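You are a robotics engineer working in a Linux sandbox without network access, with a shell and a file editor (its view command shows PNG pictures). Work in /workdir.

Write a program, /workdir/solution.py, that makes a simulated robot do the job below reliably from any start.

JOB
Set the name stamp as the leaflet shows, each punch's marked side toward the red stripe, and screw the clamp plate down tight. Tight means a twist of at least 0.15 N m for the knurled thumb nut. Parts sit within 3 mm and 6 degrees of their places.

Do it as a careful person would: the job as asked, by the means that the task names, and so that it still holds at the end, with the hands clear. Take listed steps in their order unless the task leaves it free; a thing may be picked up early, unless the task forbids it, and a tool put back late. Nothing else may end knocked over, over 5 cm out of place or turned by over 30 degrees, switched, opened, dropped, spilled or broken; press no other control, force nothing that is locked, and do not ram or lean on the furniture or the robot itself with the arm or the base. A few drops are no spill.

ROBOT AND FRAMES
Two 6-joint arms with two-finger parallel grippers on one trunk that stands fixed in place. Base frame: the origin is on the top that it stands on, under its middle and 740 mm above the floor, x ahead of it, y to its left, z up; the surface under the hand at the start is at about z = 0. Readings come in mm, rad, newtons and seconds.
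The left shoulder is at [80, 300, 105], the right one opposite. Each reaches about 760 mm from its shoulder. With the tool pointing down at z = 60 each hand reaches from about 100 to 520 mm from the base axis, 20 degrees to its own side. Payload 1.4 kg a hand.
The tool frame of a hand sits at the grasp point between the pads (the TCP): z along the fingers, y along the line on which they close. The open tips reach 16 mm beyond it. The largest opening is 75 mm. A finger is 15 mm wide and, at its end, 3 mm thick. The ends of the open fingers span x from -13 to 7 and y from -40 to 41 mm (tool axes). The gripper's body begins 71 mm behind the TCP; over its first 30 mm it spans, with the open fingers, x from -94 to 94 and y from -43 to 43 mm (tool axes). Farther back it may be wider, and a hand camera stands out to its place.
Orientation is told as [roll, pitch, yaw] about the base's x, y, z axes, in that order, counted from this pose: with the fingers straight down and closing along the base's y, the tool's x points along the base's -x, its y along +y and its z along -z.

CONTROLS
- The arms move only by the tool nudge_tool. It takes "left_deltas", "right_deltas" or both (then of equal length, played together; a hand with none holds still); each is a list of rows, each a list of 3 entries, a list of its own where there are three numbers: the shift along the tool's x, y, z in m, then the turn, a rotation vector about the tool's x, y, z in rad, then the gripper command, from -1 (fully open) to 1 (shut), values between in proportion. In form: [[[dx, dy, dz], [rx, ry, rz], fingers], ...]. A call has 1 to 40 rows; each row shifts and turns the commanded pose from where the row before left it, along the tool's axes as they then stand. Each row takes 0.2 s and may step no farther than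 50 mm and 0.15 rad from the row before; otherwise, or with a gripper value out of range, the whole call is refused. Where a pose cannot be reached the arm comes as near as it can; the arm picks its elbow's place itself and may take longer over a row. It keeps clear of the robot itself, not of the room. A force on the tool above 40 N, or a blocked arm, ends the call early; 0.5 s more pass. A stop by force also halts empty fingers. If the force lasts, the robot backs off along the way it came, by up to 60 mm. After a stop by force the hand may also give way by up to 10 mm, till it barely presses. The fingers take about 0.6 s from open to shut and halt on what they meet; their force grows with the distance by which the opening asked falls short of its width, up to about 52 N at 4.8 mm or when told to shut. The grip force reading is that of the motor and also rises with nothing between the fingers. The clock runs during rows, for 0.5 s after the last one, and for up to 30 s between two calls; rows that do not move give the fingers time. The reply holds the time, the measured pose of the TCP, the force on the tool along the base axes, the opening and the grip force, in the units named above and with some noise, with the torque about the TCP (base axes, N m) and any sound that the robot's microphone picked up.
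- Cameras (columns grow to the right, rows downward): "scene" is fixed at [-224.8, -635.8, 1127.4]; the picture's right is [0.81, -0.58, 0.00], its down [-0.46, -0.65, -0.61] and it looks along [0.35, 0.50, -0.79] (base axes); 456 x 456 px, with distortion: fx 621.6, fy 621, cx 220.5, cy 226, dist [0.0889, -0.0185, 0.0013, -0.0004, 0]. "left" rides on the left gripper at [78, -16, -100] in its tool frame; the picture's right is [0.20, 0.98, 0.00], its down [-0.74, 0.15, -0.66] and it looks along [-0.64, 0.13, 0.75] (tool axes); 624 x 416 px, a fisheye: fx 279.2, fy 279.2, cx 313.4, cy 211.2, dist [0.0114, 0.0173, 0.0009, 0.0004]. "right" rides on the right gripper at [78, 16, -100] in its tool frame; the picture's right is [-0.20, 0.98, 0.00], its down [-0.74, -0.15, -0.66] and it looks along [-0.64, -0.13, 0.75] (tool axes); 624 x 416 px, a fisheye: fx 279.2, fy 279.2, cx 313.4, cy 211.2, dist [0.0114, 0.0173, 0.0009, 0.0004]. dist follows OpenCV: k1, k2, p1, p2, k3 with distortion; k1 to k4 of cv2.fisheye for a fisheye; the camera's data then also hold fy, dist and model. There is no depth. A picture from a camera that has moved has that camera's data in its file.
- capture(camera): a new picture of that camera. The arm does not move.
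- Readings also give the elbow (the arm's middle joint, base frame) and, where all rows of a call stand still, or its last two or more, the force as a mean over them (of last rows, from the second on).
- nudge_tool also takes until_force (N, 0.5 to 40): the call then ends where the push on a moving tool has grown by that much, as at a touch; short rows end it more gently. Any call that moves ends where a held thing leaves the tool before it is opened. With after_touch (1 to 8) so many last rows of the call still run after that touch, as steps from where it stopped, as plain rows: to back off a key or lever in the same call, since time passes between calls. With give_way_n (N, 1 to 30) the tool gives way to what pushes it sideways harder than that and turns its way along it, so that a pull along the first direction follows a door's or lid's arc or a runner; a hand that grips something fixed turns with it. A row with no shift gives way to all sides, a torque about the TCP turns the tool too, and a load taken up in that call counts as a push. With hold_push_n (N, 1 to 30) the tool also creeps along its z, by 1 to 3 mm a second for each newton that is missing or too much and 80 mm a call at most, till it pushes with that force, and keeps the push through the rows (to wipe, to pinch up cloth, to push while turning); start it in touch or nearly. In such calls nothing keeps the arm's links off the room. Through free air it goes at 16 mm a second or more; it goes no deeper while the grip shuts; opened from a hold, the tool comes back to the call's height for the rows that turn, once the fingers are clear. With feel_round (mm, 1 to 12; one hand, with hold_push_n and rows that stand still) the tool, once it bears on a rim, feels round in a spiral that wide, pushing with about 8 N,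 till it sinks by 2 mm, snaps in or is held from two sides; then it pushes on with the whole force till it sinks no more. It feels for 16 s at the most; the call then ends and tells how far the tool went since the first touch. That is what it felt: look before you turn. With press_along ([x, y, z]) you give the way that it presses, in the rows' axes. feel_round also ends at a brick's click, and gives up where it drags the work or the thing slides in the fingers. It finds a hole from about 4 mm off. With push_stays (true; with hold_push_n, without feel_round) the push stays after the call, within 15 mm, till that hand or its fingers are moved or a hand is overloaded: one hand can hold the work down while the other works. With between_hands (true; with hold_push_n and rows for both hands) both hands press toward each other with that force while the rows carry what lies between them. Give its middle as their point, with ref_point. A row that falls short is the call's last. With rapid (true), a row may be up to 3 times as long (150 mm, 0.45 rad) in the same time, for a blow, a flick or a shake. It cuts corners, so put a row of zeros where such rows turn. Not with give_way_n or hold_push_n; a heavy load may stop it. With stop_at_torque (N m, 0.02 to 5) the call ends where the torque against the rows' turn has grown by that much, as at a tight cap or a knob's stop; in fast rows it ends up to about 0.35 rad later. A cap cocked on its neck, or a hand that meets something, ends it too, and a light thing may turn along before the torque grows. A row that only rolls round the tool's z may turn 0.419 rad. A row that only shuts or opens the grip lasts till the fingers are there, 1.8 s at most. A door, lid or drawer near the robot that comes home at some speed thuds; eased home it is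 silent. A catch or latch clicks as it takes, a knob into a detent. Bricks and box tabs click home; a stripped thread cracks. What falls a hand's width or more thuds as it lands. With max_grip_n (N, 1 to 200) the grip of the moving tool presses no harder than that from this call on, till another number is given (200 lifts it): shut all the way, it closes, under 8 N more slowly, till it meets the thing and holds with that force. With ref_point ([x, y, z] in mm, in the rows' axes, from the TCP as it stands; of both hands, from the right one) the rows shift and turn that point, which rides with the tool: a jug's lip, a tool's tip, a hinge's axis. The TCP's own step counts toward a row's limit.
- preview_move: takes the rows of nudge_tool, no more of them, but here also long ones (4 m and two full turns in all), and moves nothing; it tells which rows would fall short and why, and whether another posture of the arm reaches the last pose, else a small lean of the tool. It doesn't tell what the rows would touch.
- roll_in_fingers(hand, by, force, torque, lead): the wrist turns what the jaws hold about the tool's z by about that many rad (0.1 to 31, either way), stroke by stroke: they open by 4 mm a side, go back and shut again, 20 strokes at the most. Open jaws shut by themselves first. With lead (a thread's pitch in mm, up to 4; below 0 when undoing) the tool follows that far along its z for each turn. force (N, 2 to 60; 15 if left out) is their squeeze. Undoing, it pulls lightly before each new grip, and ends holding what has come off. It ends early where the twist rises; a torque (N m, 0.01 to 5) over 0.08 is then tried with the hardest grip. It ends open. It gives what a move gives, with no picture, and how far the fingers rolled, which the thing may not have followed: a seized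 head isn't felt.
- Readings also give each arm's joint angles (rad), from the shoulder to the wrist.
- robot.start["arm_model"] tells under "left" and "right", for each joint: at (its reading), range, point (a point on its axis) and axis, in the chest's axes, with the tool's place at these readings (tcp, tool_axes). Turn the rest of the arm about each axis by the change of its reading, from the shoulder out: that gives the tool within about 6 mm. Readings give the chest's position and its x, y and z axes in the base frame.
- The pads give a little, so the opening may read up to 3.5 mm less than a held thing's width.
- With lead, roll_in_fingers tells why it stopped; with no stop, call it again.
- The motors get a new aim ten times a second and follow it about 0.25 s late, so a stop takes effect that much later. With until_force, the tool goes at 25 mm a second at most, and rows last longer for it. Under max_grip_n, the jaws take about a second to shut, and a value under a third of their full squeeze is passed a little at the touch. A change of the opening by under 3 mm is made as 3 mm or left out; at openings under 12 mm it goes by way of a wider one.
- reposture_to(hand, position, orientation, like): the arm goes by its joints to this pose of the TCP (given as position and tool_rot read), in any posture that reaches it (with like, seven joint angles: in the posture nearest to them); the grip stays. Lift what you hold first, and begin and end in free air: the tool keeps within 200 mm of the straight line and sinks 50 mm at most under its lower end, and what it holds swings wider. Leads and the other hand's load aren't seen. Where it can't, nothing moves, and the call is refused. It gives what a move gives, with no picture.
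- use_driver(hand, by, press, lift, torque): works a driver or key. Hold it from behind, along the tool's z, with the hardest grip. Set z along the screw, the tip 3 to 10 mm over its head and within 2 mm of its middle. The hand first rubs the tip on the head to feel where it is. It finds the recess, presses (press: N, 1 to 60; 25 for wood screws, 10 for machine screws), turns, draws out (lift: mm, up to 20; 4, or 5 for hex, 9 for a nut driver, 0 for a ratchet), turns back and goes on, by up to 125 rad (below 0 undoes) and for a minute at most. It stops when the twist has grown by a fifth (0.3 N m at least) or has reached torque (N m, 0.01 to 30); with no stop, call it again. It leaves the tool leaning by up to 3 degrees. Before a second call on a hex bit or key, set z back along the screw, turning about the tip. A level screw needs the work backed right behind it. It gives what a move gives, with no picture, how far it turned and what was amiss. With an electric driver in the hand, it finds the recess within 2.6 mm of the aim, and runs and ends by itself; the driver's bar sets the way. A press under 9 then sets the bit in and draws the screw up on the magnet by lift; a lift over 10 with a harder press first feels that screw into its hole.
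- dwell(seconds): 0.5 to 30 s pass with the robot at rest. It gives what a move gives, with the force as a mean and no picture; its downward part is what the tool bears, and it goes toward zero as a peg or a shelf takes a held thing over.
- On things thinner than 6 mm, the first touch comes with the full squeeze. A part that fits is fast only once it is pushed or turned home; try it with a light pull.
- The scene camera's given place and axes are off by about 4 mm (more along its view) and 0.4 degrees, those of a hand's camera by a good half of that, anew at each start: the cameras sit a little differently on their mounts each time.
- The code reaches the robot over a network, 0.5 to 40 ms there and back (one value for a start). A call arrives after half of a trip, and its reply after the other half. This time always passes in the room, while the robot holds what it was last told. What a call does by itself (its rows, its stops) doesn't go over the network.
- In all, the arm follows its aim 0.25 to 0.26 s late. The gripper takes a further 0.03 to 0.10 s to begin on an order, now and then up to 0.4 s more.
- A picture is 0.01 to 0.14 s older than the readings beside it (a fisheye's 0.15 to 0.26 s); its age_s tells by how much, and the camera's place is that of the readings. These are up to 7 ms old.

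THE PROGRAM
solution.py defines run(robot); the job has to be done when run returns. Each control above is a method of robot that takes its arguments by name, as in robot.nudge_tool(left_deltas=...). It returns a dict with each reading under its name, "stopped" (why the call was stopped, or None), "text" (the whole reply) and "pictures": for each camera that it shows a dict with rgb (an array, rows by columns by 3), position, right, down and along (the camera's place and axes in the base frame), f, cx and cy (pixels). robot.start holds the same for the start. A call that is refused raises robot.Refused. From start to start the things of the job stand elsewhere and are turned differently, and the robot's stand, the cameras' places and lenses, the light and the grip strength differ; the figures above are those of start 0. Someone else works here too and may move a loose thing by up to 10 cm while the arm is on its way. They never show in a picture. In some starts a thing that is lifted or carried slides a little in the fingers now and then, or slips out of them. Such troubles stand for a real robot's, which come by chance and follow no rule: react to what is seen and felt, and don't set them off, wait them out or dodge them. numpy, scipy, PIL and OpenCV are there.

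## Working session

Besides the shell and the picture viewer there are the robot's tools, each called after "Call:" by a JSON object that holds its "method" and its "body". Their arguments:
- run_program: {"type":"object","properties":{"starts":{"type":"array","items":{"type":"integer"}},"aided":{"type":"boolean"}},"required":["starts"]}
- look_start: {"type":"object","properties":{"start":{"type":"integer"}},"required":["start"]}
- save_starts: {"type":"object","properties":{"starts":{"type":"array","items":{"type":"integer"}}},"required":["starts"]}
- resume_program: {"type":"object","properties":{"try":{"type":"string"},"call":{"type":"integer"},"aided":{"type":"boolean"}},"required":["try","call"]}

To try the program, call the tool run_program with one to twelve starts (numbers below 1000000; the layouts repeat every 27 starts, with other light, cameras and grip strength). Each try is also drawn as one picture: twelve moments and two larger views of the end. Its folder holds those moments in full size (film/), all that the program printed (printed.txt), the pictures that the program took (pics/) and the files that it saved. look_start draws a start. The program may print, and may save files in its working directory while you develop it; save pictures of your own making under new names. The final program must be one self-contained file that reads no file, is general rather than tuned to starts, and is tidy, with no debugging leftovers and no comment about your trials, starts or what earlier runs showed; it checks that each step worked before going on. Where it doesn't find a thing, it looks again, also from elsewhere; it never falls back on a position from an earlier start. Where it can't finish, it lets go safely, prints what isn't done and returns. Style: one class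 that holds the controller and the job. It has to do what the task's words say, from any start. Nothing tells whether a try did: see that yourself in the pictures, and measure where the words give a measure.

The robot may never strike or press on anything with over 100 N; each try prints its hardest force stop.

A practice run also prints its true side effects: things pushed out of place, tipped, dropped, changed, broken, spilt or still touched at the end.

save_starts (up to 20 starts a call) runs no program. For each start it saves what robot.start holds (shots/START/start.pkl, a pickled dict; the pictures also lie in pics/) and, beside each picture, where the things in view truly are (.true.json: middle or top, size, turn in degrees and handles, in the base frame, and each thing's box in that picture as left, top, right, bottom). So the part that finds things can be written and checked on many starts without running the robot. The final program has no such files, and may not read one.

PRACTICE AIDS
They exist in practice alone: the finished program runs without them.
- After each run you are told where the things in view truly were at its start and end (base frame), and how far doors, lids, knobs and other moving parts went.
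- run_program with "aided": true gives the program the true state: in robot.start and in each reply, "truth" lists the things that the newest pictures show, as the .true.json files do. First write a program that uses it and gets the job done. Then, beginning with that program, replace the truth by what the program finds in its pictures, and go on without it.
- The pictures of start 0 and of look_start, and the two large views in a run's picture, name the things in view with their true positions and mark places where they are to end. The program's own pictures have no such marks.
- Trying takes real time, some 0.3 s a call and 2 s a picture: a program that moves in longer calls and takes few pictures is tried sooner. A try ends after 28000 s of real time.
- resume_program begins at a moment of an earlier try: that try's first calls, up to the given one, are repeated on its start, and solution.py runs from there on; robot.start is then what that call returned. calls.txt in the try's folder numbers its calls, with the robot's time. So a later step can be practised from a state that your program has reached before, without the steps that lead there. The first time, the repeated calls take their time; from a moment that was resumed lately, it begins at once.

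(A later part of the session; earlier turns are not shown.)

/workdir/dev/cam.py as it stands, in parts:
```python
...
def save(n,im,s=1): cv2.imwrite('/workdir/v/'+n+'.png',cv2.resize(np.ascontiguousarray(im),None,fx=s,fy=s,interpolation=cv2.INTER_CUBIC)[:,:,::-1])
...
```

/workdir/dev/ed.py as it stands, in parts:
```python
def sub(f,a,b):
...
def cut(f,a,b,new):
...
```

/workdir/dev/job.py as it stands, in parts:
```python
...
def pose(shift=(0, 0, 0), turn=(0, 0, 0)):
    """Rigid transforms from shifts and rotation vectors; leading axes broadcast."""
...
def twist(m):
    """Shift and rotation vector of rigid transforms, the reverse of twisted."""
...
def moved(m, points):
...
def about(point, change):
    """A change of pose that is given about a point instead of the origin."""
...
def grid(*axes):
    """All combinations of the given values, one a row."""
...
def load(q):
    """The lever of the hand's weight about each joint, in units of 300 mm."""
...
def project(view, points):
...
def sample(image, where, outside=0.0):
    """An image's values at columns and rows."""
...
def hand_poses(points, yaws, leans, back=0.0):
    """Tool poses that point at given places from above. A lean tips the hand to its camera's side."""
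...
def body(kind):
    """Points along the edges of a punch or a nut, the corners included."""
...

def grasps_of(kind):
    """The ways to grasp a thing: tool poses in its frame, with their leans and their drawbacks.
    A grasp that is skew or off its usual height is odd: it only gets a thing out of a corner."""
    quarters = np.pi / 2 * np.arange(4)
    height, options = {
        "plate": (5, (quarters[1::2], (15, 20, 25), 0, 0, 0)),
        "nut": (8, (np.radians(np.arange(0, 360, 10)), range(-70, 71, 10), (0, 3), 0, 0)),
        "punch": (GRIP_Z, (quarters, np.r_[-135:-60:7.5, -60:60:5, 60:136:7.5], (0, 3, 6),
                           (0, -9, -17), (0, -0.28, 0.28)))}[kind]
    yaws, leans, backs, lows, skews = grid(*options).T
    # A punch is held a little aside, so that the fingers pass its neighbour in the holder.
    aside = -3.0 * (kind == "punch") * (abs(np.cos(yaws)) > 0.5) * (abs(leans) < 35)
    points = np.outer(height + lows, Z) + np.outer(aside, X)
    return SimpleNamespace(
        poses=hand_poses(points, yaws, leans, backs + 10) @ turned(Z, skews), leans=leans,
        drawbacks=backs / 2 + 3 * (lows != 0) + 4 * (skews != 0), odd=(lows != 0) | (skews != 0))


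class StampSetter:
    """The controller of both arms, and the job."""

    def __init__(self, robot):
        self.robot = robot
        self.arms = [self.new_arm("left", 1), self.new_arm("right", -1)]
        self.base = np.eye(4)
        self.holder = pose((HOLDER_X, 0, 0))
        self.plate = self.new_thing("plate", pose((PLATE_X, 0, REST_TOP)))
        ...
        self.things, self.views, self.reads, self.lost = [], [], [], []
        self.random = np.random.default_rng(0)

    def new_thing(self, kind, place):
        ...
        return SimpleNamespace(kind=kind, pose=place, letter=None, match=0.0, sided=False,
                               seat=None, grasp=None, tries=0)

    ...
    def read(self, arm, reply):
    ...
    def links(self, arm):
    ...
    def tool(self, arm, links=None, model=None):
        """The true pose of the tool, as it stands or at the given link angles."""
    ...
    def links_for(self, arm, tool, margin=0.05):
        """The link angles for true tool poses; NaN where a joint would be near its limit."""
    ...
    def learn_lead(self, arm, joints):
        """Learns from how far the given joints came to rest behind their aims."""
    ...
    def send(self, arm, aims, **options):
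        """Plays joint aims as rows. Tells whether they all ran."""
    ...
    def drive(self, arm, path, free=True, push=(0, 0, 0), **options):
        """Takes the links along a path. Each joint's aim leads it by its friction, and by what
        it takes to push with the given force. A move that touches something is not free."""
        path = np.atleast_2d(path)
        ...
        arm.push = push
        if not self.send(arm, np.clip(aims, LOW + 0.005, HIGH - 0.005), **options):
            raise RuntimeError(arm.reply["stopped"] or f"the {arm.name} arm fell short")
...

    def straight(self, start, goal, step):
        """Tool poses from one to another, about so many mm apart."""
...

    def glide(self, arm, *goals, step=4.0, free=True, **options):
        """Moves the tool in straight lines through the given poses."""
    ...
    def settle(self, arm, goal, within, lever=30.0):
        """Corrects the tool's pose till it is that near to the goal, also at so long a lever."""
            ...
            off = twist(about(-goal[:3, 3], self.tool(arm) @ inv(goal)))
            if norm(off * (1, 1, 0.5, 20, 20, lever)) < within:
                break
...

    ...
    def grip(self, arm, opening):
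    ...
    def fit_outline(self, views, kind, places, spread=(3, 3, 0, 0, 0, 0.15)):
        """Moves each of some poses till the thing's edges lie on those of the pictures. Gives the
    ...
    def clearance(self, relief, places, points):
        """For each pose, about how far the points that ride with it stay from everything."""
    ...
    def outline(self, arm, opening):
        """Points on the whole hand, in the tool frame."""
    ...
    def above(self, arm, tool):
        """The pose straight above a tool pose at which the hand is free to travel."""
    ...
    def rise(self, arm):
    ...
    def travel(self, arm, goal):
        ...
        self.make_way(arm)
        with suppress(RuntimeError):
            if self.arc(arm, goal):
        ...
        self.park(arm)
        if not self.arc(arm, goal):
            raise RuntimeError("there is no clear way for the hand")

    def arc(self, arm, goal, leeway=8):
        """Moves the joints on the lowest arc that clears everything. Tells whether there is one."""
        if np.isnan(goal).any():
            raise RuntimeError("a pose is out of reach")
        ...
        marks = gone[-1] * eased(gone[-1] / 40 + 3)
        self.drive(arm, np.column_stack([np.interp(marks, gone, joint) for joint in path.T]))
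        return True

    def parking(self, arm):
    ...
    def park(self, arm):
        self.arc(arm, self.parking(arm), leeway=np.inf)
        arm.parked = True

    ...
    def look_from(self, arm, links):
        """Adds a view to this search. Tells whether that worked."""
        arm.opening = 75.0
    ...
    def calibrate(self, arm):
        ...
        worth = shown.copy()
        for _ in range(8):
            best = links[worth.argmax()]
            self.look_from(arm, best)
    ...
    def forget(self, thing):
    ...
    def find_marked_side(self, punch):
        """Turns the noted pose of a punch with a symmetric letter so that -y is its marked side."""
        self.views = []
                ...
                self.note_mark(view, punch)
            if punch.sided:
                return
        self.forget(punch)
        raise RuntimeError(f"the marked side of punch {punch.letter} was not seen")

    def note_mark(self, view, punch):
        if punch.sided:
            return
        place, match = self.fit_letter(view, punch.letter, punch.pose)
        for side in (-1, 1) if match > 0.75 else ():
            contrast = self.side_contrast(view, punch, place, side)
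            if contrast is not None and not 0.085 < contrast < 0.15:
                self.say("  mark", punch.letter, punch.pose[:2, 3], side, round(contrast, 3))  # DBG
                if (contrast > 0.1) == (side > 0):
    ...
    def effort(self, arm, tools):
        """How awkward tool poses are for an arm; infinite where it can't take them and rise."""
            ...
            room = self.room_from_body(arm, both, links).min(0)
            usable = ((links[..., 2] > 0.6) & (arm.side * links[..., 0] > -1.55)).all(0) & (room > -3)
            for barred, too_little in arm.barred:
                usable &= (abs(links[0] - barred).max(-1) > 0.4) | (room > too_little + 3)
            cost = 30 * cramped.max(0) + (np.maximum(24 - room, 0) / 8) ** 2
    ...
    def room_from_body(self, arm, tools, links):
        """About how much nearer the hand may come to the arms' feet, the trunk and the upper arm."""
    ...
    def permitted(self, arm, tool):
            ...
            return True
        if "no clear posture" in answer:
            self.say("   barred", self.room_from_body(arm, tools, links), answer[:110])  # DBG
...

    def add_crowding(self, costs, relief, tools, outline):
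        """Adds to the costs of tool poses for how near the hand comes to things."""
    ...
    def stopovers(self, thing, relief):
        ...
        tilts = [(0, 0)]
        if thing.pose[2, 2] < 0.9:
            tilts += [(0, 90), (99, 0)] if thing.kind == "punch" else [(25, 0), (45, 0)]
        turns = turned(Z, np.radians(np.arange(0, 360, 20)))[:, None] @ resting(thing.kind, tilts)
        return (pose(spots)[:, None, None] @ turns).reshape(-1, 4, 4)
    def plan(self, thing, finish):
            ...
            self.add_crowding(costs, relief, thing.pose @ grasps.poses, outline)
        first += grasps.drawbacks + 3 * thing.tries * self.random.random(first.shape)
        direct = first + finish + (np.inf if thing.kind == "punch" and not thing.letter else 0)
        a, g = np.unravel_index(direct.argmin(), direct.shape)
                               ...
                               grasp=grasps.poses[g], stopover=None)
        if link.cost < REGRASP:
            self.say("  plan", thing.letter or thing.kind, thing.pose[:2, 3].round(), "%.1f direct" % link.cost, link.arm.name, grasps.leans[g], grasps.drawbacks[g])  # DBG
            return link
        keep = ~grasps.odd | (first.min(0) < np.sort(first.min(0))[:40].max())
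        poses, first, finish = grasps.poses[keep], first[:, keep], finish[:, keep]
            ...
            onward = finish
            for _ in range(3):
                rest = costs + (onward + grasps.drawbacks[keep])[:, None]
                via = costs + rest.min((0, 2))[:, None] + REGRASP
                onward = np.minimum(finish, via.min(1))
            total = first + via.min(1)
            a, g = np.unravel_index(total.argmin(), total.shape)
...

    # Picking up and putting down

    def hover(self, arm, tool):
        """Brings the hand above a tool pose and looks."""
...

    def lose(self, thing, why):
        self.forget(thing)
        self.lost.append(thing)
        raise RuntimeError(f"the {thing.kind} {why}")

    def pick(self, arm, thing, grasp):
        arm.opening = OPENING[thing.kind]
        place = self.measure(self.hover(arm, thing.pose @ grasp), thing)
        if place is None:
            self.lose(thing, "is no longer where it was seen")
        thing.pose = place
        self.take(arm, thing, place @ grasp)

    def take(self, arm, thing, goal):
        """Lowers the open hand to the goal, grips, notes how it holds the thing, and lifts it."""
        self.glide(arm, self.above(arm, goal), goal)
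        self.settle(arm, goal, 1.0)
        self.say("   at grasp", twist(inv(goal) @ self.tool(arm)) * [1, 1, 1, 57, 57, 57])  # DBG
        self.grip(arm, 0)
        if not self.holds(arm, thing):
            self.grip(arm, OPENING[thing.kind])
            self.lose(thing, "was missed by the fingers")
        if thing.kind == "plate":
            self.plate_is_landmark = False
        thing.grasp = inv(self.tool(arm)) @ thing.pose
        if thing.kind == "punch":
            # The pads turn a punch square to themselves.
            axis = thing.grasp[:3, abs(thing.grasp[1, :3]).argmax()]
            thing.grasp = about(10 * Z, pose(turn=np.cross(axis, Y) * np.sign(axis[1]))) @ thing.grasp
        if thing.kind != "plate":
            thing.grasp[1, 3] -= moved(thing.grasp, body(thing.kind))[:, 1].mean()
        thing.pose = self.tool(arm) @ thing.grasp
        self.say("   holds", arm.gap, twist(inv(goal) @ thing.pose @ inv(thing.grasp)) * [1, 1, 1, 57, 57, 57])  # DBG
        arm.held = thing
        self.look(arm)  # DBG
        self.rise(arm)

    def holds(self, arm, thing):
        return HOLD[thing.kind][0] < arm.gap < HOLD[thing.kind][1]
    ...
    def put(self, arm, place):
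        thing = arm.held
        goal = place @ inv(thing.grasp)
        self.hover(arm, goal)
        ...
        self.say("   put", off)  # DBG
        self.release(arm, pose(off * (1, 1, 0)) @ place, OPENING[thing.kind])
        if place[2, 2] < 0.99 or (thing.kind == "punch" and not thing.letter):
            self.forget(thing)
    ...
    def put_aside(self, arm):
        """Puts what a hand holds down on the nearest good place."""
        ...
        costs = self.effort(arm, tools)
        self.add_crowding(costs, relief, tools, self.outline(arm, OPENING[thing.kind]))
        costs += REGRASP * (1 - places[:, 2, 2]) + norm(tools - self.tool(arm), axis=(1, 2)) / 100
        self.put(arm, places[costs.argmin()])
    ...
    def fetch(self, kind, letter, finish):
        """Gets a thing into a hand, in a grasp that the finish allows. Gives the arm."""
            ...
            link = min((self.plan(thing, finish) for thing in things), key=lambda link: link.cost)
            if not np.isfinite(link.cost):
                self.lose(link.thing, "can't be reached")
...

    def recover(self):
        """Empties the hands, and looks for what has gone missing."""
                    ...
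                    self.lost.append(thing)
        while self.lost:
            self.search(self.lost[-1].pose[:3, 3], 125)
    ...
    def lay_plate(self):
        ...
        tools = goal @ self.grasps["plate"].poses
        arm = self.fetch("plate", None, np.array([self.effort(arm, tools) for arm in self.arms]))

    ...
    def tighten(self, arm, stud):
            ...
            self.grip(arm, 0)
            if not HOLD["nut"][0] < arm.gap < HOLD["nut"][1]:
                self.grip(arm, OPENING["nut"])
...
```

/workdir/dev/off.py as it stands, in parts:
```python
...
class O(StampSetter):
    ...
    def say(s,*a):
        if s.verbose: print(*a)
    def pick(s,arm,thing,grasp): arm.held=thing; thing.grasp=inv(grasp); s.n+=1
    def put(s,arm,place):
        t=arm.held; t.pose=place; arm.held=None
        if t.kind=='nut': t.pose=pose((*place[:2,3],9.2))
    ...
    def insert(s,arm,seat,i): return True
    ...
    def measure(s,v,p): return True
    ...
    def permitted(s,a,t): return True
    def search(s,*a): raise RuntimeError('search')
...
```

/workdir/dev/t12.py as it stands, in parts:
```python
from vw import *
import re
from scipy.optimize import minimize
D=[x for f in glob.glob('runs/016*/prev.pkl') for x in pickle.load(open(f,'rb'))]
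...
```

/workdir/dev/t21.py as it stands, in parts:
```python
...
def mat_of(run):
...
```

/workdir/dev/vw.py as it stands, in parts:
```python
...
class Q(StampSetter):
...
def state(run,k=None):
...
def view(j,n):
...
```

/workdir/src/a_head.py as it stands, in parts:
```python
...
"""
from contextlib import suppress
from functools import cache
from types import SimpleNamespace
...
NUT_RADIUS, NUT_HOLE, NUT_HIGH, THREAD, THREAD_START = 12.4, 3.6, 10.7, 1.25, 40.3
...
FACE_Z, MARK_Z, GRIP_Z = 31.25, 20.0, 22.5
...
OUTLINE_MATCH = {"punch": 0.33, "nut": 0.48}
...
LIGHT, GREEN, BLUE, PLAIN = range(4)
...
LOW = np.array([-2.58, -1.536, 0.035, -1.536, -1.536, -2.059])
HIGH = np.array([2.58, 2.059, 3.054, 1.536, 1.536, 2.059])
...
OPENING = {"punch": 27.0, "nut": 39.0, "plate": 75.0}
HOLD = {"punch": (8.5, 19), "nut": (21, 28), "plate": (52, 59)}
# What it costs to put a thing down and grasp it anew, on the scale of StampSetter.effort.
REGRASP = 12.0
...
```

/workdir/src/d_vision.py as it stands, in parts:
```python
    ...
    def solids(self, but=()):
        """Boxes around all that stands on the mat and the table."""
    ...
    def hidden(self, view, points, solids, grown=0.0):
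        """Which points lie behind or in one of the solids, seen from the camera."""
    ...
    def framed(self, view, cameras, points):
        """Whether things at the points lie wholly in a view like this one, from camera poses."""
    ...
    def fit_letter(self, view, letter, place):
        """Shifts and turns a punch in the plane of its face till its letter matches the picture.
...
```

View /workdir/runs/019_start5/film.png

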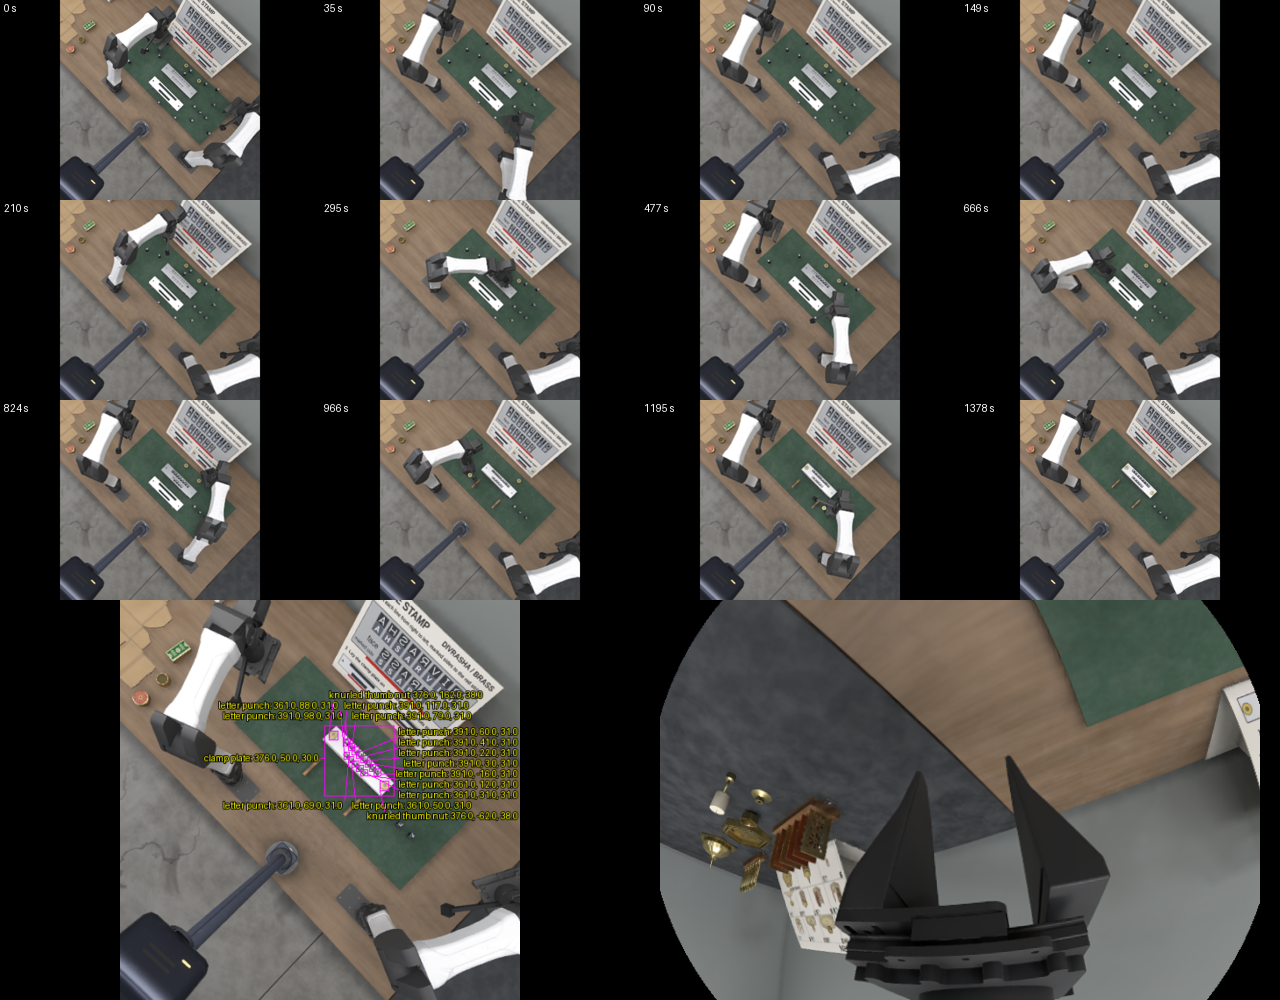

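```bash
cd /workdir && grep -B7 -A3 "TROUBLE" runs/019_start17/log.txt | cut -c1-200 | head -48; grep "examine\|strays" runs/019_start17/log.txt | head -12 | cut -c1-200
```

```text
171 332    dipped [ 3.35  3.   -1.28] [  9.77 -12.03   0.24]
172 334    cornered [-0.31 -0.83 -4.27] [  9.77 -11.91  -0.21]
173 337    upright [-0.47 -0.9  -5.67] [-0.02  0.23 -0.31]
174 339    down [ -0.44  -0.7  -11.4 ] [0.03 0.21 0.05]
177 342    measure punch A [-0.91 -0.36  0.    0.    0.   -0.01] 0.95
177 342 == punch 6 of line 1 real 519 cpu 53
186 360   mark S [  94.   -138.89] 1 0.042
197 392 TROUBLE punch 6 of line 1 the marked side of punch S was not seen
202 404   mark S [-105.92 -311.26] 1 0.36
202 404   plan S [  94. -139.] 3.8 direct right 15.0 0.0
202 404   plan S [-106. -311.] 16.8 right -5.0 0.0 -> [108. -80.] [0. 0. 1.]
--
324 632    measure punch R [-0.16 -0.12  0.    0.    0.   -0.05] 0.96
324 632 == punch 3 of line 2 real 847 cpu 79
324 632   plan A [-146. -262.] 33.3 right -25.0 1.5 -> [ 108. -124.] [0. 0. 1.]
325 632    barred [-1.49 -2.65] right hand would fall short: row 17 (row 17: the arm would meet the robot's body; short by 14.0 mm and 0.0 rad
325 632   plan A [-146. -262.] 35.0 right -30.0 1.5 -> [-16. 172.] [0. 0. 1.]
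329 642    measure punch A [0.16 0.09 0.   0.   0.   0.69] 0.96
330 644   !! right hand out of reach, approached as far as the arm can: row 9 (row 9: the arm would meet the robot's body; short by 3.0 mm and 0.0 rad)
330 644 TROUBLE punch 3 of line 2 the right arm fell short
330 644   plan A [-146. -261.] 34.9 right -30.0 1.5 -> [-80. 172.] [0. 0. 1.]
331 644    barred [1.34 0.95] right hand would fall short: row 17 (row 17: the arm would meet the robot's body; short by 6.0 mm and 0.0 rad;
331 644   plan A [-146. -261.] inf direct left
331 644 TROUBLE punch 3 of line 2 the punch can't be reached
341 662 strays punch []
341 662 strays nut []
341 662 things K(-19,-276) L(-19,-228) E(-19,-180) S(-106,-311) nut(76,-196) nut~(161,147) A(-147,-261)
341 662   plan A [-147. -261.] inf direct left
341 662 TROUBLE punch 3 of line 2 the punch can't be reached
351 681 strays punch []
351 681 strays nut []
351 681 things K(-19,-276) L(-19,-228) E(-19,-180) S(-106,-311) nut(76,-196) nut~(161,147) A(-146,-261)
351 681   plan A [-146. -261.] inf direct left
351 681 TROUBLE punch 3 of line 2 the punch can't be reached
361 700 strays punch [([94.0, 92.0], 23)]
361 700 strays nut []
361 700 things K(-19,-276) L(-19,-228) E(-19,-180) S(-106,-311) nut(76,-196) nut~(161,147) A(-146,-261)
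361 700   plan A [-146. -261.] inf direct left
361 700 TROUBLE punch 3 of line 2 the punch can't be reached
369 714 strays punch [([94.0, 94.0], 23)]
369 714 strays nut []
369 714 things K(-19,-276) L(-19,-228) E(-19,-180) S(-106,-311) nut(76,-196) nut~(161,147) A(-146,-261)
369 714   plan A [-146. -261.] inf direct left
369 714 TROUBLE punch 3 of line 2 the punch can't be reached
377 728 strays punch [([94.0, 93.0], 26)]
377 728 strays nut []
377 728 things K(-19,-276) L(-19,-228) E(-19,-180) S(-106,-311) nut(76,-196) nut~(161,147) A(-146,-261)
377 728   plan A [-146. -261.] inf direct left
54 114 strays punch []
54 114 strays nut [([75.0, -196.0], 154), ([164.0, 147.0], 145)]
54 114   examine nut [  75.09 -196.     19.9 ] 3 match 0.80 rival 0.00 free 0.80 [  76.01 -196.16    9.2 ] [0. 0. 1.] [  76.01 -196.16    9.2 ] [0. 0. 1.]
54 114   examine nut [163.61 147.09  14.06] 3 match 0.42 rival 0.00 free 0.50 [161.82 147.15   8.01] [ 0.64 -0.02  0.77] [160.79 147.64   9.2 ] [ 0.67 -0.02  0.74]
57 132   examine nut [163.61 147.09  14.06] 3 match 0.51 rival 0.00 free 0.59 [160.77 147.07   8.01] [0.64 0.06 0.77] [161.41 147.26   7.06] [0.54 0.01 0.84]
59 136   examine nut [163.61 147.09  14.06] 3 match 0.59 rival 0.00 free 0.62 [160.81 146.81   8.01] [0.64 0.03 0.77] [160.85 147.47   8.33] [ 0.58 -0.    0.82]
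341 662 strays punch []
341 662 strays nut []
351 681 strays punch []
351 681 strays nut []
361 700 strays punch [([94.0, 92.0], 23)]
361 700 strays nut []
```

```bash
cd /workdir && grep -B6 -A4 "TROUBLE" runs/019_start6/log.txt | cut -c1-170 | grep -v things | head -56
```

```text
128 321 strays punch []
128 321 strays nut []
128 321   plan punch [-179. -254.] 43.4 right -105.0 3.0 -> [ -76. -176.] [-0.94  0.34  0.  ]
132 330    measure punch None [ 0.    0.35  1.36  0.7   0.   -0.  ] 0.43
135 336    at grasp [ 0.19  0.63  0.76  0.01  0.11 -0.06]
137 339 TROUBLE punch 1 of line 1 the punch was missed by the fingers
144 348 strays punch [([-204.0, -166.0], 95)]
146 351   examine punch [-204.04 -165.96   15.  ] 2 match 0.53 rival 0.28 free 0.55 [-190.03 -164.16    7.5 ] [-1.   -0.06  0.  ] [-189.54 -163.61    7.47] [-1.   -0.06 -
146 351 strays nut []
--
191 449   plan D [-111.  195.] 4.0 direct left 15.0 0.0
194 455    measure punch D [ 0.76 -1.    0.    0.    0.   -0.35] 0.97
195 459    at grasp [0.34 0.2  0.03 0.08 0.28 0.3 ]
196 460    holds 11.2 [ 0.18 -0.12  0.35  0.18  0.17  0.24]
198 462   !! stopped in row 7 (left hand): the held thing left the tool; the commanded pose is now the measured one
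198 462 TROUBLE punch 1 of line 1 stopped in row 7 (left hand): the held thing left the tool; the commanded pose is now the measured one
208 474 strays punch [([-87.0, 169.0], 88)]
208 474   examine punch [-86.52 169.34  24.2 ] 2 match 0.52 rival 0.31 free 0.52 [-92.18 182.57  19.62] [ 0.44 -0.89 -0.16] [-92.18 182.57  19.62] [ 0.44 -0.89 -0.16]
208 474 strays nut []
--
227 516   plan punch [-104.  272.] 28.4 left 55.0 3.0 -> [-64. 228.] [0. 0. 1.]
231 528    measure punch None [-0.01 -0.16 -1.03 -0.    1.45 -0.23] 0.58
232 532    at grasp [0.25 0.56 0.1  0.14 0.01 0.11]
233 533    holds 14.0 [0.16 0.84 0.05 0.03 0.01 0.11]
235 536   !! stopped in row 9 (left hand): the held thing left the tool; the commanded pose is now the measured one
235 536 TROUBLE punch 1 of line 1 stopped in row 9 (left hand): the held thing left the tool; the commanded pose is now the measured one
244 547 strays punch [([-116.0, 306.0], 86)]
244 547   examine punch [-116.49  306.02   24.2 ] 3 match 0.51 rival 0.31 free 0.51 [-110.82  291.97   19.62] [-0.37  0.91 -0.16] [-111.05  292.44   19.73] [-0.37  0.92 -
244 547 strays nut []
--
483 967    holds 14.0 [-0.61 -1.4  -0.48  0.17 -0.05 -0.17]
489 976    put [-1.96 -0.3   2.99]
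491 979   plan A [95. 14.] 21.0 left 15.0 0.0 -> [ 80. 176.] [0. 0. 1.]
491 979   plan A [-78. 172.] 8.5 direct left 20.0 1.5
491 979   plan A [ 11. 316.] 8.5 direct left 20.0 1.5
494 986    measure punch A [-0.2   4.35  0.    0.    0.    5.59] 0.03
494 986 TROUBLE punch 8 of line 1 the punch is no longer where it was seen
500 993 strays punch []
500 993 strays nut []
500 993   plan A [95. 14.] 21.0 left 15.0 0.0 -> [ 80. 176.] [0. 0. 1.]
--
673 1284    put [ 0.52 -1.83  0.69]
675 1287   plan S [ -75. -174.] 6.0 direct right 25.0 0.0
679 1297    measure punch S [-0.8  -0.83  0.    0.    0.   -1.04] 0.97
682 1302    at grasp [-0.01 -0.57  1.24  0.26  0.07 -0.19]
683 1303    holds 11.2 [-0.01 -0.57  1.24  0.26  0.07 -0.19]
686 1310   !! stopped in row 21 (right hand): the held thing left the tool; the commanded pose is now the measured one
689 1323 TROUBLE punch 5 of line 2 the punch has left the fingers
699 1349 strays punch [([-21.0, -19.0], 90)]
699 1349   examine punch [-20.93 -18.98  24.2 ] 3 match 0.55 rival 0.31 free 0.55 [-11.27 -11.33  16.7 ] [-0.77 -0.64  0.  ] [-11.43 -11.38  16.64] [-0.77 -0.64 -0.01]
699 1349 strays nut []
```

```bash
cd /workdir && cat > dev/t28.py <<'E'
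import sys; sys.path[:0]=['/workdir/dev','/workdir']
from vw import *
j=Q(SimpleNamespace(start=pickle.load(open('/workdir/shots/14/start.pkl','rb')))); j.base=pose((-295,0,0)); j.leaflet.half=0
for a in j.arms: a.model[:]=0
relief=j.relief(but=[j.plate])
opt=grid(np.radians(range(0,360,15)),range(-75,76,5))
def best(p,arm,verbose=False):
    T=hand_poses(np.array(p)-(295,0,0),opt[:,0],opt[:,1],12); both=np.stack([T,pose(45*Z)@T]); L=j.links_for(arm,both,.06)
    room=j.room_from_body(arm,both,L).min(0); ok=~np.isnan(L).any((0,2))&(L[...,2]>.3).all(0)
    ok[ok]&=j.clearance(relief,pose(1.5*Z)@T[ok],j.outline(arm,30))>1.5
    r=np.where(ok,room,-99); i=r.argmax()
    if verbose: print(p,arm.name,[(int(np.degrees(opt[k,0]).round()),int(opt[k,1]),int(r[k])) for k in np.argsort(-r)[:40:3]],L[0,i])
    return r[i]
for z in (8,31):
    print('z',z,'y:',list(range(0,-501,-50)))
    for x in (90,105,125,145,165):
        print(x,' '.join('%3d/%3d'%tuple(best((x,y,z),a) for a in j.arms[::-1]) for y in range(0,-501,-50)))
for p in ((149,-311,31),(102,-179,8)):
    for a in j.arms: best(p,a,True)
E
python3 dev/t28.py
```

```text
z 8 y: [0, -50, -100, -150, -200, -250, -300, -350, -400, -450, -500]
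90  46/ 46  54/ 54  58/ 58  29/ 24  -9/-27 -99/-99 -99/-99 -99/-99  -8/-99  31/-99  66/-99
105  61/ 61  68/ 66  69/ 69  37/ 32   0/ -1 -99/-99 -99/-99 -99/-99   1/-99  37/-99  70/-99
125  31/ 31  39/ 39  48/ 57  19/ 19 -11/-34 -99/-99 -99/-99 -99/-99  15/-99  45/-99  77/-99
145 -99/-99 -99/-99 -99/-99 -99/-99 -99/-99 -99/-99 -99/-99 -99/-99  27/-99  52/-99  85/-99
165 -99/-99 -99/-99 -99/-99 -99/-99 -99/-99 -99/-99 -99/-99 -99/-99  40/-99  63/-99  95/-99
z 31 y: [0, -50, -100, -150, -200, -250, -300, -350, -400, -450, -500]
90  51/ 51  60/ 56  65/ 65  34/ 32  -3/ -3 -99/-99 -99/-99 -99/-99  -3/-99  32/-99  70/-99
105  66/ 66  73/ 71  72/ 73  42/ 41   6/  6 -23/-29 -99/-99 -23/-99   5/-99  36/-99  75/-99
125  85/ 85  92/ 87  86/ 91  51/ 56  19/ 21  -5/ -4 -16/-99  -7/-99  17/-99  45/-99  81/-99
145 105/105 111/107  94/103  62/ 68  33/ 36  11/ 13   1/-11   8/-99  29/-99  55/-99  89/-99
165 122/122 126/125 105/118  74/ 83  47/ 52  27/ 17  16/  0  25/ -6  40/-99  66/-99  99/-99
(149, -311, 31) left [(240, 55, -14), (345, 10, -99), (345, 25, -99), (345, -40, -99), (345, -25, -99), (345, -10, -99), (345, -75, -99), (345, -60, -99), (345, -45, -99), (330, 45, -99), (330, 60, -99), (0, 45, -99), (0, 60, -99), (0, 75, -99)] [-1.28  0.91  1.09  0.37  0.64  0.54]
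(149, -311, 31) right [(330, -30, 3), (315, -35, 0), (345, -25, -1), (0, -30, -3), (345, -20, -6), (300, -35, -7), (300, -25, -8), (300, -20, -9), (30, -30, -9), (300, -15, -11), (60, -40, -12), (15, -25, -13), (60, -20, -15), (285, -35, -16)] [-0.36  0.08  2.33  1.26 -0.08  0.14]
(102, -179, 8) left [(30, -30, 9), (30, -20, 5), (30, -15, 2), (15, -15, -1), (240, 45, -5), (255, 45, -6), (195, 45, -9), (210, 40, -10), (240, 35, -13), (210, 35, -13), (240, 30, -17), (210, 30, -17), (315, 50, -20), (240, 25, -21)] [-1.22  0.74  1.42  0.88  0.52 -1.77]
(102, -179, 8) right [(60, -30, 11), (45, -25, 9), (75, -25, 7), (30, -25, 7), (75, -20, 5), (60, -15, 4), (90, -25, 3), (75, -15, 2), (90, -20, 1), (15, -15, -1), (90, -15, -1), (15, -10, -3), (45, 0, -4), (30, 0, -6)] [ 1.14  0.27  2.2   1.19 -0.05  0.08]
```

```bash
cd /workdir && cat > dev/t29.py <<'E'
import sys; sys.path[:0]=['/workdir/dev']
from vw import *
from t21 import mat_of
out=[]
for run in sys.argv[2:]:
    j=state(run,1); M=mat_of(run)
    for n in list(j.rec)[:150]:
        v=view(j,n)
        for p in j.things:
            if not p.letter or p.letter not in 'HIS': continue
            t=[t for t in v.truth if 'punch' in t['name'] and t['tilt']==0 and norm(moved(M,[t['centre']])[0,:2]-p.pose[:2,3])<5]
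            if not t: continue
            P=pose(p.pose[:3,3],np.radians(t[0]['yaw'])*Z)
            if not j.framed(v,v.pose,P[None,:3,3]+20*Z)[0]: continue
            for side in (-1,1):
                c=moved(P,[(0,side*5.8,20)])[0]; s=v.pose[:3,3]-c
                if norm(s)>280 or side*s@P[:3,1]<.4*norm(s): continue
                place,match=max((j.fit_letter(v,p.letter,q) for q in pose(grid((-2,2),(-2,2),0))@P),key=lambda f:f[1])
                pts=moved(place,grid(np.arange(-9,9.1,.5),side*5.8,np.arange(9,32.1,.5)))
                hid=j.hidden(v,moved(place,grid((-4,0,4),side*5.8,(16,20,24))),j.solids(but=[p]),1.5).any()
                out.append((run,n,p.letter,side,match,hid,side*s@P[:3,1]/norm(s),norm(s),sample(v.channels[LIGHT],project(v,pts)).reshape(37,47)))
pickle.dump(out,open(sys.argv[1],'wb')); print(len(out))
E
python3 dev/t29.py /tmp/m1.pkl 019_start17 019_start14 & python3 dev/t29.py /tmp/m2.pkl 019_start5 019_start6; wait; cat > dev/t30.py <<'E'
import sys; sys.path[:0]=['/workdir/dev']
from vw import *
D=pickle.load(open('/tmp/m1.pkl','rb'))+pickle.load(open('/tmp/m2.pkl','rb'))
D=[d for d in D if not d[5] and d[4]>.75]; ims=[]
for sd in (-1,1):
  E=[d for d in D if d[3]==sd]
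  for d in E[::max(1,len(E)//24)][:24]:
    im=d[-1].T[::-1]; im=cv2.resize(np.clip(im/np.percentile(im,99)*255,0,255).astype(np.uint8),None,fx=2.5,fy=2.5); im=np.dstack([im]*3).copy(); cv2.putText(im,'%s %.1f'%(d[2],d[6]),(1,112),0,.4,(255,255,0),1); ims.append(im)
cam.save('a',cam.grid(ims,12)); print(len(D))
E
python3 dev/t30.py
```

```text
48
91
105
```

View /workdir/v/a.png

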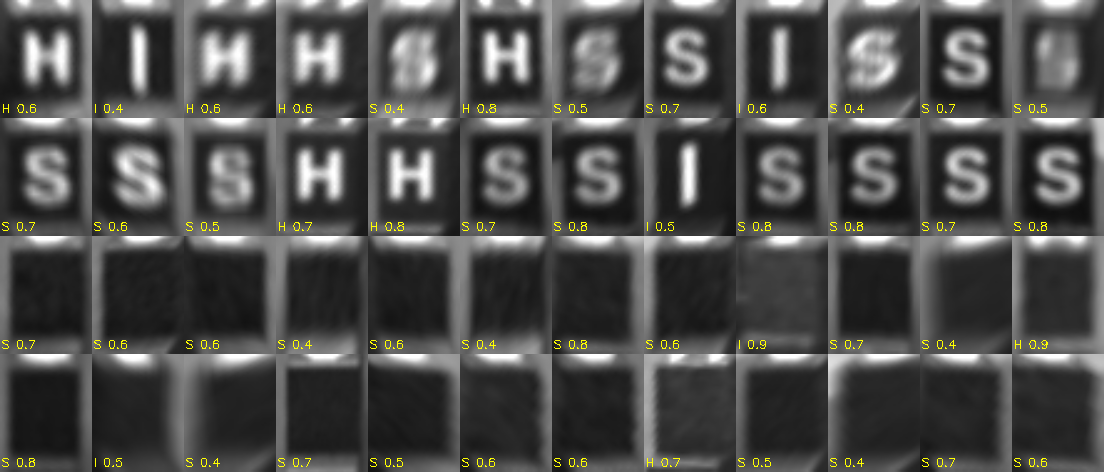

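```bash
cd /workdir && python3 - <<'E'
import pickle,numpy as np
D=pickle.load(open('/tmp/m1.pkl','rb'))+pickle.load(open('/tmp/m2.pkl','rb'))
print(len(D),'hidden',sum(d[5] for d in D),'poor',sorted(round(float(d[4]),2) for d in D)[:25])
for sd in (-1,1):
    c=[(lambda p:p.std()/(p.mean()+10))(d[-1][10:27:2,16:29:2]) for d in D if d[3]==sd and not d[5] and d[4]>.7]
    print(sd,np.sort(c).round(2)[[0,1,2,3,-4,-3,-2,-1]])
print([(d[1],round(float(d[4]),2),bool(d[5]),round(float(d[6]),2)) for d in D if d[0].endswith('17') and 177<d[1]<203])
E
sed -n '/177 342 ==/,/197 392/p' runs/019_start17/log.txt | cut -c1-150; grep things runs/019_start17/log.txt | head -1; sed -n '/^18[6-9] \|^19[0-7] /p' runs/019_start17/calls.txt | cut -c1-100
```

```text
139 hidden 1 poor [-0.03, -0.01, 0.08, 0.08, 0.09, 0.13, 0.14, 0.14, 0.16, 0.2, 0.26, 0.28, 0.32, 0.32, 0.34, 0.37, 0.41, 0.43, 0.48, 0.49, 0.49, 0.58, 0.61, 0.62, 0.63]
-1 [0.17 0.17 0.19 0.19 0.41 0.63 0.7  0.75]
1 [0.02 0.02 0.02 0.02 0.06 0.06 0.07 0.07]
[(184, 0.95, False, 0.42), (186, 0.93, False, 0.84), (186, 0.97, False, 0.63), (186, 0.86, False, 0.67), (188, 0.68, False, 0.8), (190, 0.95, False, 0.49), (200, 0.98, False, 0.44), (202, 0.74, False, 0.49)]
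177 342 == punch 6 of line 1 real 519 cpu 53
186 360   mark S [  94.   -138.89] 1 0.042
197 392 TROUBLE punch 6 of line 1 the marked side of punch S was not seen
59 136 things R(-143,263) A(136,296) H(90,-253) K(-19,-276) L(-19,-228) V(-141,-4) R(-16,153) S(94,-139) S(101,99) E(-19,-180) B(151,-193) D(-77,-366) S(-106,-311) I(100,139) A(-147,-262) A(151,-41) nut(76,-196) nut~(161,147)
186 360.3 s capture
187 364.5 s nudge_tool
188 364.5 s capture
189 371.1 s nudge_tool
190 371.1 s capture
191 374.0 s nudge_tool
192 374.0 s capture
193 376.4 s nudge_tool
194 376.4 s capture
195 385.3 s nudge_tool
196 391.8 s nudge_tool
197 391.8 s capture
```

```bash
cd /workdir && python3 - <<'E'
import sys; sys.path.insert(0,'dev')
from ed import *
# grasps
cut('b_geometry.py','def grasps_of(kind):','class StampSetter','''def grasps_of(kind):
    """The square ways to grasp a thing: tool poses in its frame, their leans and their drawbacks.
    A grasp below the usual height only serves to get a thing out of a corner."""
    quarters = np.pi / 2 * np.arange(4)
    height, options = {
        "plate": (5, (quarters[1::2], range(-30, 31, 5), (0, 2), 0)),
        "nut": (8, (np.radians(np.arange(0, 360, 15)), range(-70, 71, 10), (0, 3), 0)),
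        "punch": (GRIP_Z, (quarters, np.r_[-135:-60:7.5, -60:60:5, 60:136:7.5], (0, 3, 6),
                           (0, -9, -17)))}[kind]
    yaws, leans, backs, lows = grid(*options).T
    # A punch is held a little aside, so that the fingers pass its neighbour in the holder.
    aside = -3.0 * (kind == "punch") * (abs(np.cos(yaws)) > 0.5) * (abs(leans) < 35)
    points = np.outer(height + lows, Z) + np.outer(aside, X)
    return SimpleNamespace(poses=hand_poses(points, yaws, leans, backs + 10), leans=leans,
                           drawbacks=backs / 2 + 3 * (lows != 0), low=lows != 0)


''')
sub('b_geometry.py','''                               seat=None, grasp=None, tries=0)''','''                               seat=None, grasp=None, askew=False)''') if 0 else None
s=open('src/b_geometry.py').read()+open('src/c_motion.py').read()
f='b_geometry.py' if 'tries=0' in open('src/b_geometry.py').read() else 'c_motion.py'
sub(f,'seat=None, grasp=None, tries=0)','seat=None, grasp=None, askew=False)')
f='b_geometry.py' if 'self.random = ' in open('src/b_geometry.py').read() else 'c_motion.py'
sub(f,'        self.random = np.random.default_rng(0)\n','        self.random, self.troubles = np.random.default_rng(0), 0\n')
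sub('a_head.py','HOLD = {"punch": (8.5, 19), "nut": (21, 28)','WIDE = 46.0\nHOLD = {"punch": (8.5, 36), "nut": (8.5, 29)')
# drive
cut('c_motion.py','        if not self.send(arm, np.clip','    def straight(','''        done = self.send(arm, np.clip(aims, LOW + 0.005, HIGH - 0.005), **options)
        if arm.held:
            arm.held.pose = self.tool(arm) @ arm.held.grasp
        if arm.reply["stopped"]:
            raise RuntimeError(arm.reply["stopped"].split(";")[0])
        if free and done:
            self.learn_lead(arm, driven)
        return done

''')
sub('c_motion.py','''it takes to push with the given force. A move that touches something is not free."""''','''it takes to push with the given force. A move that touches something is not free. Tells
        whether the arm got there."""''')
sub('c_motion.py','''            if norm(off * (1, 1, 0.5, 20, 20, lever)) < within:''','''            if norm(off * (1, 1, 0.5, 20, 20, lever)) < within or arm.astray:''')
cut('e_room.py','        with suppress(RuntimeError):','    def arc(','''        if not self.arc(arm, goal):
            self.park(arm)
            if not self.arc(arm, goal):
                raise RuntimeError("there is no clear way for the hand")

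''')
sub('a_head.py','from contextlib import suppress\n','import re\n')
sub('e_room.py','''        self.drive(arm, np.column_stack([np.interp(marks, gone, joint) for joint in path.T]))
        return True''','''        return self.drive(arm, np.column_stack([np.interp(marks, gone, joint) for joint in path.T]))''')
sub('e_room.py','Tells whether there is one.','Tells whether that worked.')
sub('e_room.py','''        self.arc(arm, self.parking(arm), leeway=np.inf)
        arm.parked = True''','''        for _ in range(3):
            if self.arc(arm, self.parking(arm), leeway=np.inf):
                arm.parked = True
                return
        raise RuntimeError(f"the {arm.name} arm does not get out of the way")''')
# marks
cut('f_search.py','            if punch.sided:\n                return\n        self.forget','        for side in (-1, 1) if match','''            if punch.sided:
                return

    def note_mark(self, view, punch):
        if punch.sided:
            return
        (place, *_), (match, *_) = self.fit_outline(
            [view], "punch", np.tile(punch.pose, (12, 1, 1)), (2, 2, 0, 0, 0, 0.03))
''')
sub('f_search.py','if match > 0.75 else ()','if match > OUTLINE_MATCH["punch"] else ()')
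sub('f_search.py','round(contrast, 3))  # DBG','round(contrast, 3), "%.2f" % match)  # DBG')
sub('f_search.py','''"""Turns the noted pose of a punch with a symmetric letter so that -y is its marked side."""''','''"""Looks at the sides of a punch whose letter reads the same when it is turned round."""''')
sub('f_search.py','''    def note_mark(self, view, punch):
''','''    def note_mark(self, view, punch):
        """Turns the noted pose of a punch so that -y is its marked side, if the view tells."""
''')
# planning
cut('g_handle.py','        if "no clear posture" in answer:','    def add_crowding','''        short = re.search(r"short by ([\\d.]+) mm and ([\\d.]+) rad; no clear posture", answer)
        if short and float(short[1]) + 100 * float(short[2]) > 3 + 4 * self.troubles:
            self.say("   barred", self.room_from_body(arm, tools, links), answer[30:130])  # DBG
            arm.barred.append((links[1], self.room_from_body(arm, tools, links).min()))
            return False
        return True

''')
sub('g_handle.py','(room > too_little + 3)','(room > too_little + 1.5)')
sub('g_handle.py','& (room > -3)','& (room > -3 - 2 * self.troubles)')
sub('g_handle.py','''        first += grasps.drawbacks + 3 * thing.tries * self.random.random(first.shape)
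        direct = first + finish + (np.inf if thing.kind == "punch" and not thing.letter else 0)''','''        first += grasps.drawbacks + 2 * self.troubles * self.random.random(first.shape)
        direct = first + finish + (np.inf if thing.kind == "punch" and not thing.sided else 0)''')
sub('g_handle.py','''        if link.cost < REGRASP:
''','''        if link.cost < REGRASP or np.isinf(first).all():
''')
sub('g_handle.py','keep = ~grasps.odd |','keep = ~grasps.low |')
sub('g_handle.py','''    # Picking up and putting down
''','''    def rescue(self, thing):
        """Any grasp from above, square or not, that gets a thing out of a tight spot."""
        points, relief = moved(thing.pose, body(thing.kind)), self.relief(but=[thing])
        top = np.r_[points[:, :2].mean(0), points[:, 2].max() - 7]
        yaws, leans, backs = grid(np.radians(range(0, 360, 10)), range(-55, 56, 5), (0, 3, 6, 9)).T
        tools = hand_poses(top, yaws, leans, backs + 10)
        costs = np.array([self.effort(arm, tools) for arm in self.arms])
        for row, arm in zip(costs, self.arms):
            self.add_crowding(row, relief, tools, self.outline(arm, WIDE))
        skews = np.arccos(np.minimum(abs(tools[:, :3, 1] @ thing.pose[:3, :3]).max(1), 1))
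        costs += backs / 2 + 4 * skews + 2 * self.troubles * self.random.random(costs.shape)
        a, g = np.unravel_index(costs.argmin(), costs.shape)
        self.say("  rescue", thing.pose[:2, 3].round(), "%.1f" % costs[a, g], self.arms[a].name, yaws[g] * 57.3, leans[g], backs[g], skews[g] * 57.3)  # DBG
        return SimpleNamespace(cost=costs[a, g], thing=thing, arm=self.arms[a],
                               grasp=inv(thing.pose) @ tools[g], stopover=None)

    # Picking up and putting down
''')
cut('g_handle.py','    def lose(self','    def holds(','''    def lose(self, thing, why):
        self.forget(thing)
        self.lost.append(thing)
        raise RuntimeError(f"the {thing.kind} {why}")

    def opening_for(self, thing):
        return WIDE if thing.askew else OPENING[thing.kind]

    def pick(self, arm, thing, grasp):
        """Measures where a thing is, grips it, notes how the hand holds it, and lifts it."""
        arm.opening = self.opening_for(thing)
        place = self.measure(self.hover(arm, thing.pose @ grasp), thing)
        if place is None:
            self.lose(thing, "is no longer where it was seen")
        thing.pose, goal = place, place @ grasp
        self.glide(arm, self.above(arm, goal), goal)
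        self.settle(arm, goal, 1.0)
        self.say("   at grasp", twist(inv(goal) @ self.tool(arm)) * [1, 1, 1, 57, 57, 57])  # DBG
        if norm((self.tool(arm) - goal)[:3, 3]) > 7:
            self.lose(thing, "is not reached by the fingers")
        self.grip(arm, 0)
        if not self.holds(arm, thing):
            self.grip(arm, self.opening_for(thing))
            self.lose(thing, "was missed by the fingers")
        thing.grasp = inv(self.tool(arm)) @ thing.pose
        if thing.kind == "punch" and not thing.askew:
            # The pads turn a punch square to themselves.
            axis = thing.grasp[:3, abs(thing.grasp[1, :3]).argmax()]
            thing.grasp = about(10 * Z, pose(turn=np.cross(axis, Y) * np.sign(axis[1]))) @ thing.grasp
        if thing.kind == "plate":
            self.plate_is_landmark = False
        else:
            thing.grasp[1, 3] -= moved(thing.grasp, body(thing.kind))[:, 1].mean()
        self.say("   holds", arm.gap)  # DBG
        arm.held = thing
        self.rise(arm)

''')
sub('g_handle.py','''place, OPENING[thing.kind])
        if place[2, 2] < 0.99 or (thing.kind == "punch" and not thing.letter):''','''place, self.opening_for(thing))
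        if place[2, 2] < 0.99 or thing.askew or (thing.kind == "punch" and not thing.letter):''')
sub('g_handle.py','''self.outline(arm, OPENING[thing.kind]))
        costs += REGRASP * (1 - places[:, 2, 2]) + norm(tools - self.tool(arm), axis=(1, 2)) / 100''','''self.outline(arm, self.opening_for(thing)))
        costs += norm(tools - self.tool(arm), axis=(1, 2)) / 100
        costs += 99 * norm(places[:, 2, :3] - thing.pose[2, :3], axis=1) if thing.askew else REGRASP * (1 - places[:, 2, 2])''')
sub('g_handle.py','''        if thing.pose[2, 2] < 0.9:
            tilts += [(0, 90), (99, 0)] if thing.kind == "punch" else [(25, 0), (45, 0)]
''','''        if thing.pose[2, 2] < 0.9:
            tilts += [(0, 90), (99, 0)] if thing.kind == "punch" else [(25, 0), (45, 0)]
''')
cut('g_handle.py','''            if not np.isfinite(link.cost):''','''    def recover(''','''            link.thing.askew = np.isinf(link.cost) and kind != "plate"
            if link.thing.askew:
                link = self.rescue(link.thing)
            if np.isinf(link.cost):
                self.lose(link.thing, "can't be reached")
            if not all(self.permitted(link.arm, place @ link.grasp)
                       for place in (link.thing.pose, link.stopover) if place is not None):
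                continue
            self.pick(link.arm, link.thing, link.grasp)
            if link.thing.askew:
                self.put_aside(link.arm)
            elif link.stopover is not None:
                self.put(link.arm, link.stopover)
            else:
                return link.arm
        raise RuntimeError(f"the {kind} could not be brought into a good grasp")

''')
cut('g_handle.py','''            thing = arm.held
            if thing:''','''        while self.lost''','''            arm.barred = []
            if arm.held:
                self.grip(arm, 0)
                if self.holds(arm, arm.held):
                    self.put_aside(arm)
                else:
                    self.forget(arm.held)
                    self.lost.append(arm.held)
                    arm.held = None
''')
sub('h_job.py','''        for _ in range(8):
            try:''','''        for self.troubles in range(8):
            try:''')
sub('h_job.py','''if not HOLD["nut"][0] < arm.gap < HOLD["nut"][1]:''','''if abs(arm.gap - 2 * NUT_RADIUS) > 3.5:''')
sub('h_job.py','''        arm = self.fetch("plate", None, np.array([self.effort(arm, tools) for arm in self.arms]))''','''        unsuited = np.where(self.grasps["plate"].leans >= 15, 0, np.inf)
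        arm = self.fetch("plate", None, np.array([self.effort(arm, tools) + unsuited for arm in self.arms]))''')
E
sh build.sh dev; grep -n "self.take\|\.tries\|\.odd" dev/job.py; sed -i 's/def pick(s,arm,thing,grasp): arm.held=thing; thing.grasp=inv(grasp); s.n+=1/def pick(s,arm,thing,grasp): arm.held=thing; thing.grasp=inv(grasp); s.n+=1; s.n+=100*thing.askew/; s/t=arm.held; t.pose=place; arm.held=None/t=arm.held; t.pose=place; arm.held=None; t.askew=False/' dev/off.py; (python3 dev/off.py 14 3 2>&1 | tail -8 | cut -c1-250) & python3 dev/off.py 17 8 2>&1 | tail -8 | cut -c1-250; wait
```

```text
1278:        first += grasps.drawbacks + 3 * thing.tries * self.random.random(first.shape)
1286:        keep = ~grasps.odd | (first.min(0) < np.sort(first.min(0))[:40].max())
1331:        self.take(arm, thing, place @ grasp)
1427:                thing.tries += 1
    arm = self.fetch("punch", LINES[seat[0]][1][seat[1]], finish)
  File "/workdir/dev/job.py", line 1416, in fetch
    self.pick(link.arm, link.thing, link.grasp)
    ~~~~~~~~~^^^^^^^^^^^^^^^^^^^^^^^^^^^^^^^^^^
  File "/workdir/dev/off.py", line 10, in pick
    def pick(s,arm,thing,grasp): arm.held=thing; thing.grasp=inv(grasp); s.n+=1; s.n+=100*thing.askew
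                                                                                          ^^^^^^^^^^^
AttributeError: 'types.SimpleNamespace' object has no attribute 'askew'
    arm = self.fetch("punch", LINES[seat[0]][1][seat[1]], finish)
  File "/workdir/dev/job.py", line 1416, in fetch
    self.pick(link.arm, link.thing, link.grasp)
    ~~~~~~~~~^^^^^^^^^^^^^^^^^^^^^^^^^^^^^^^^^^
  File "/workdir/dev/off.py", line 10, in pick
    def pick(s,arm,thing,grasp): arm.held=thing; thing.grasp=inv(grasp); s.n+=1; s.n+=100*thing.askew
                                                                                          ^^^^^^^^^^^
AttributeError: 'types.SimpleNamespace' object has no attribute 'askew'Traceback (most recent call last):
  File "<stdin>", line 4, in <module>
  File "/workdir/dev/ed.py", line 4, in cut
    p='/workdir/src/'+f; s=open(p).read(); i=s.index(a); k=s.index(b,i) if b else len(s); open(p,'w').write(s[:i]+new+s[k:])
                                                           ~~~~~~~^^^^^
ValueError: substring not found
```

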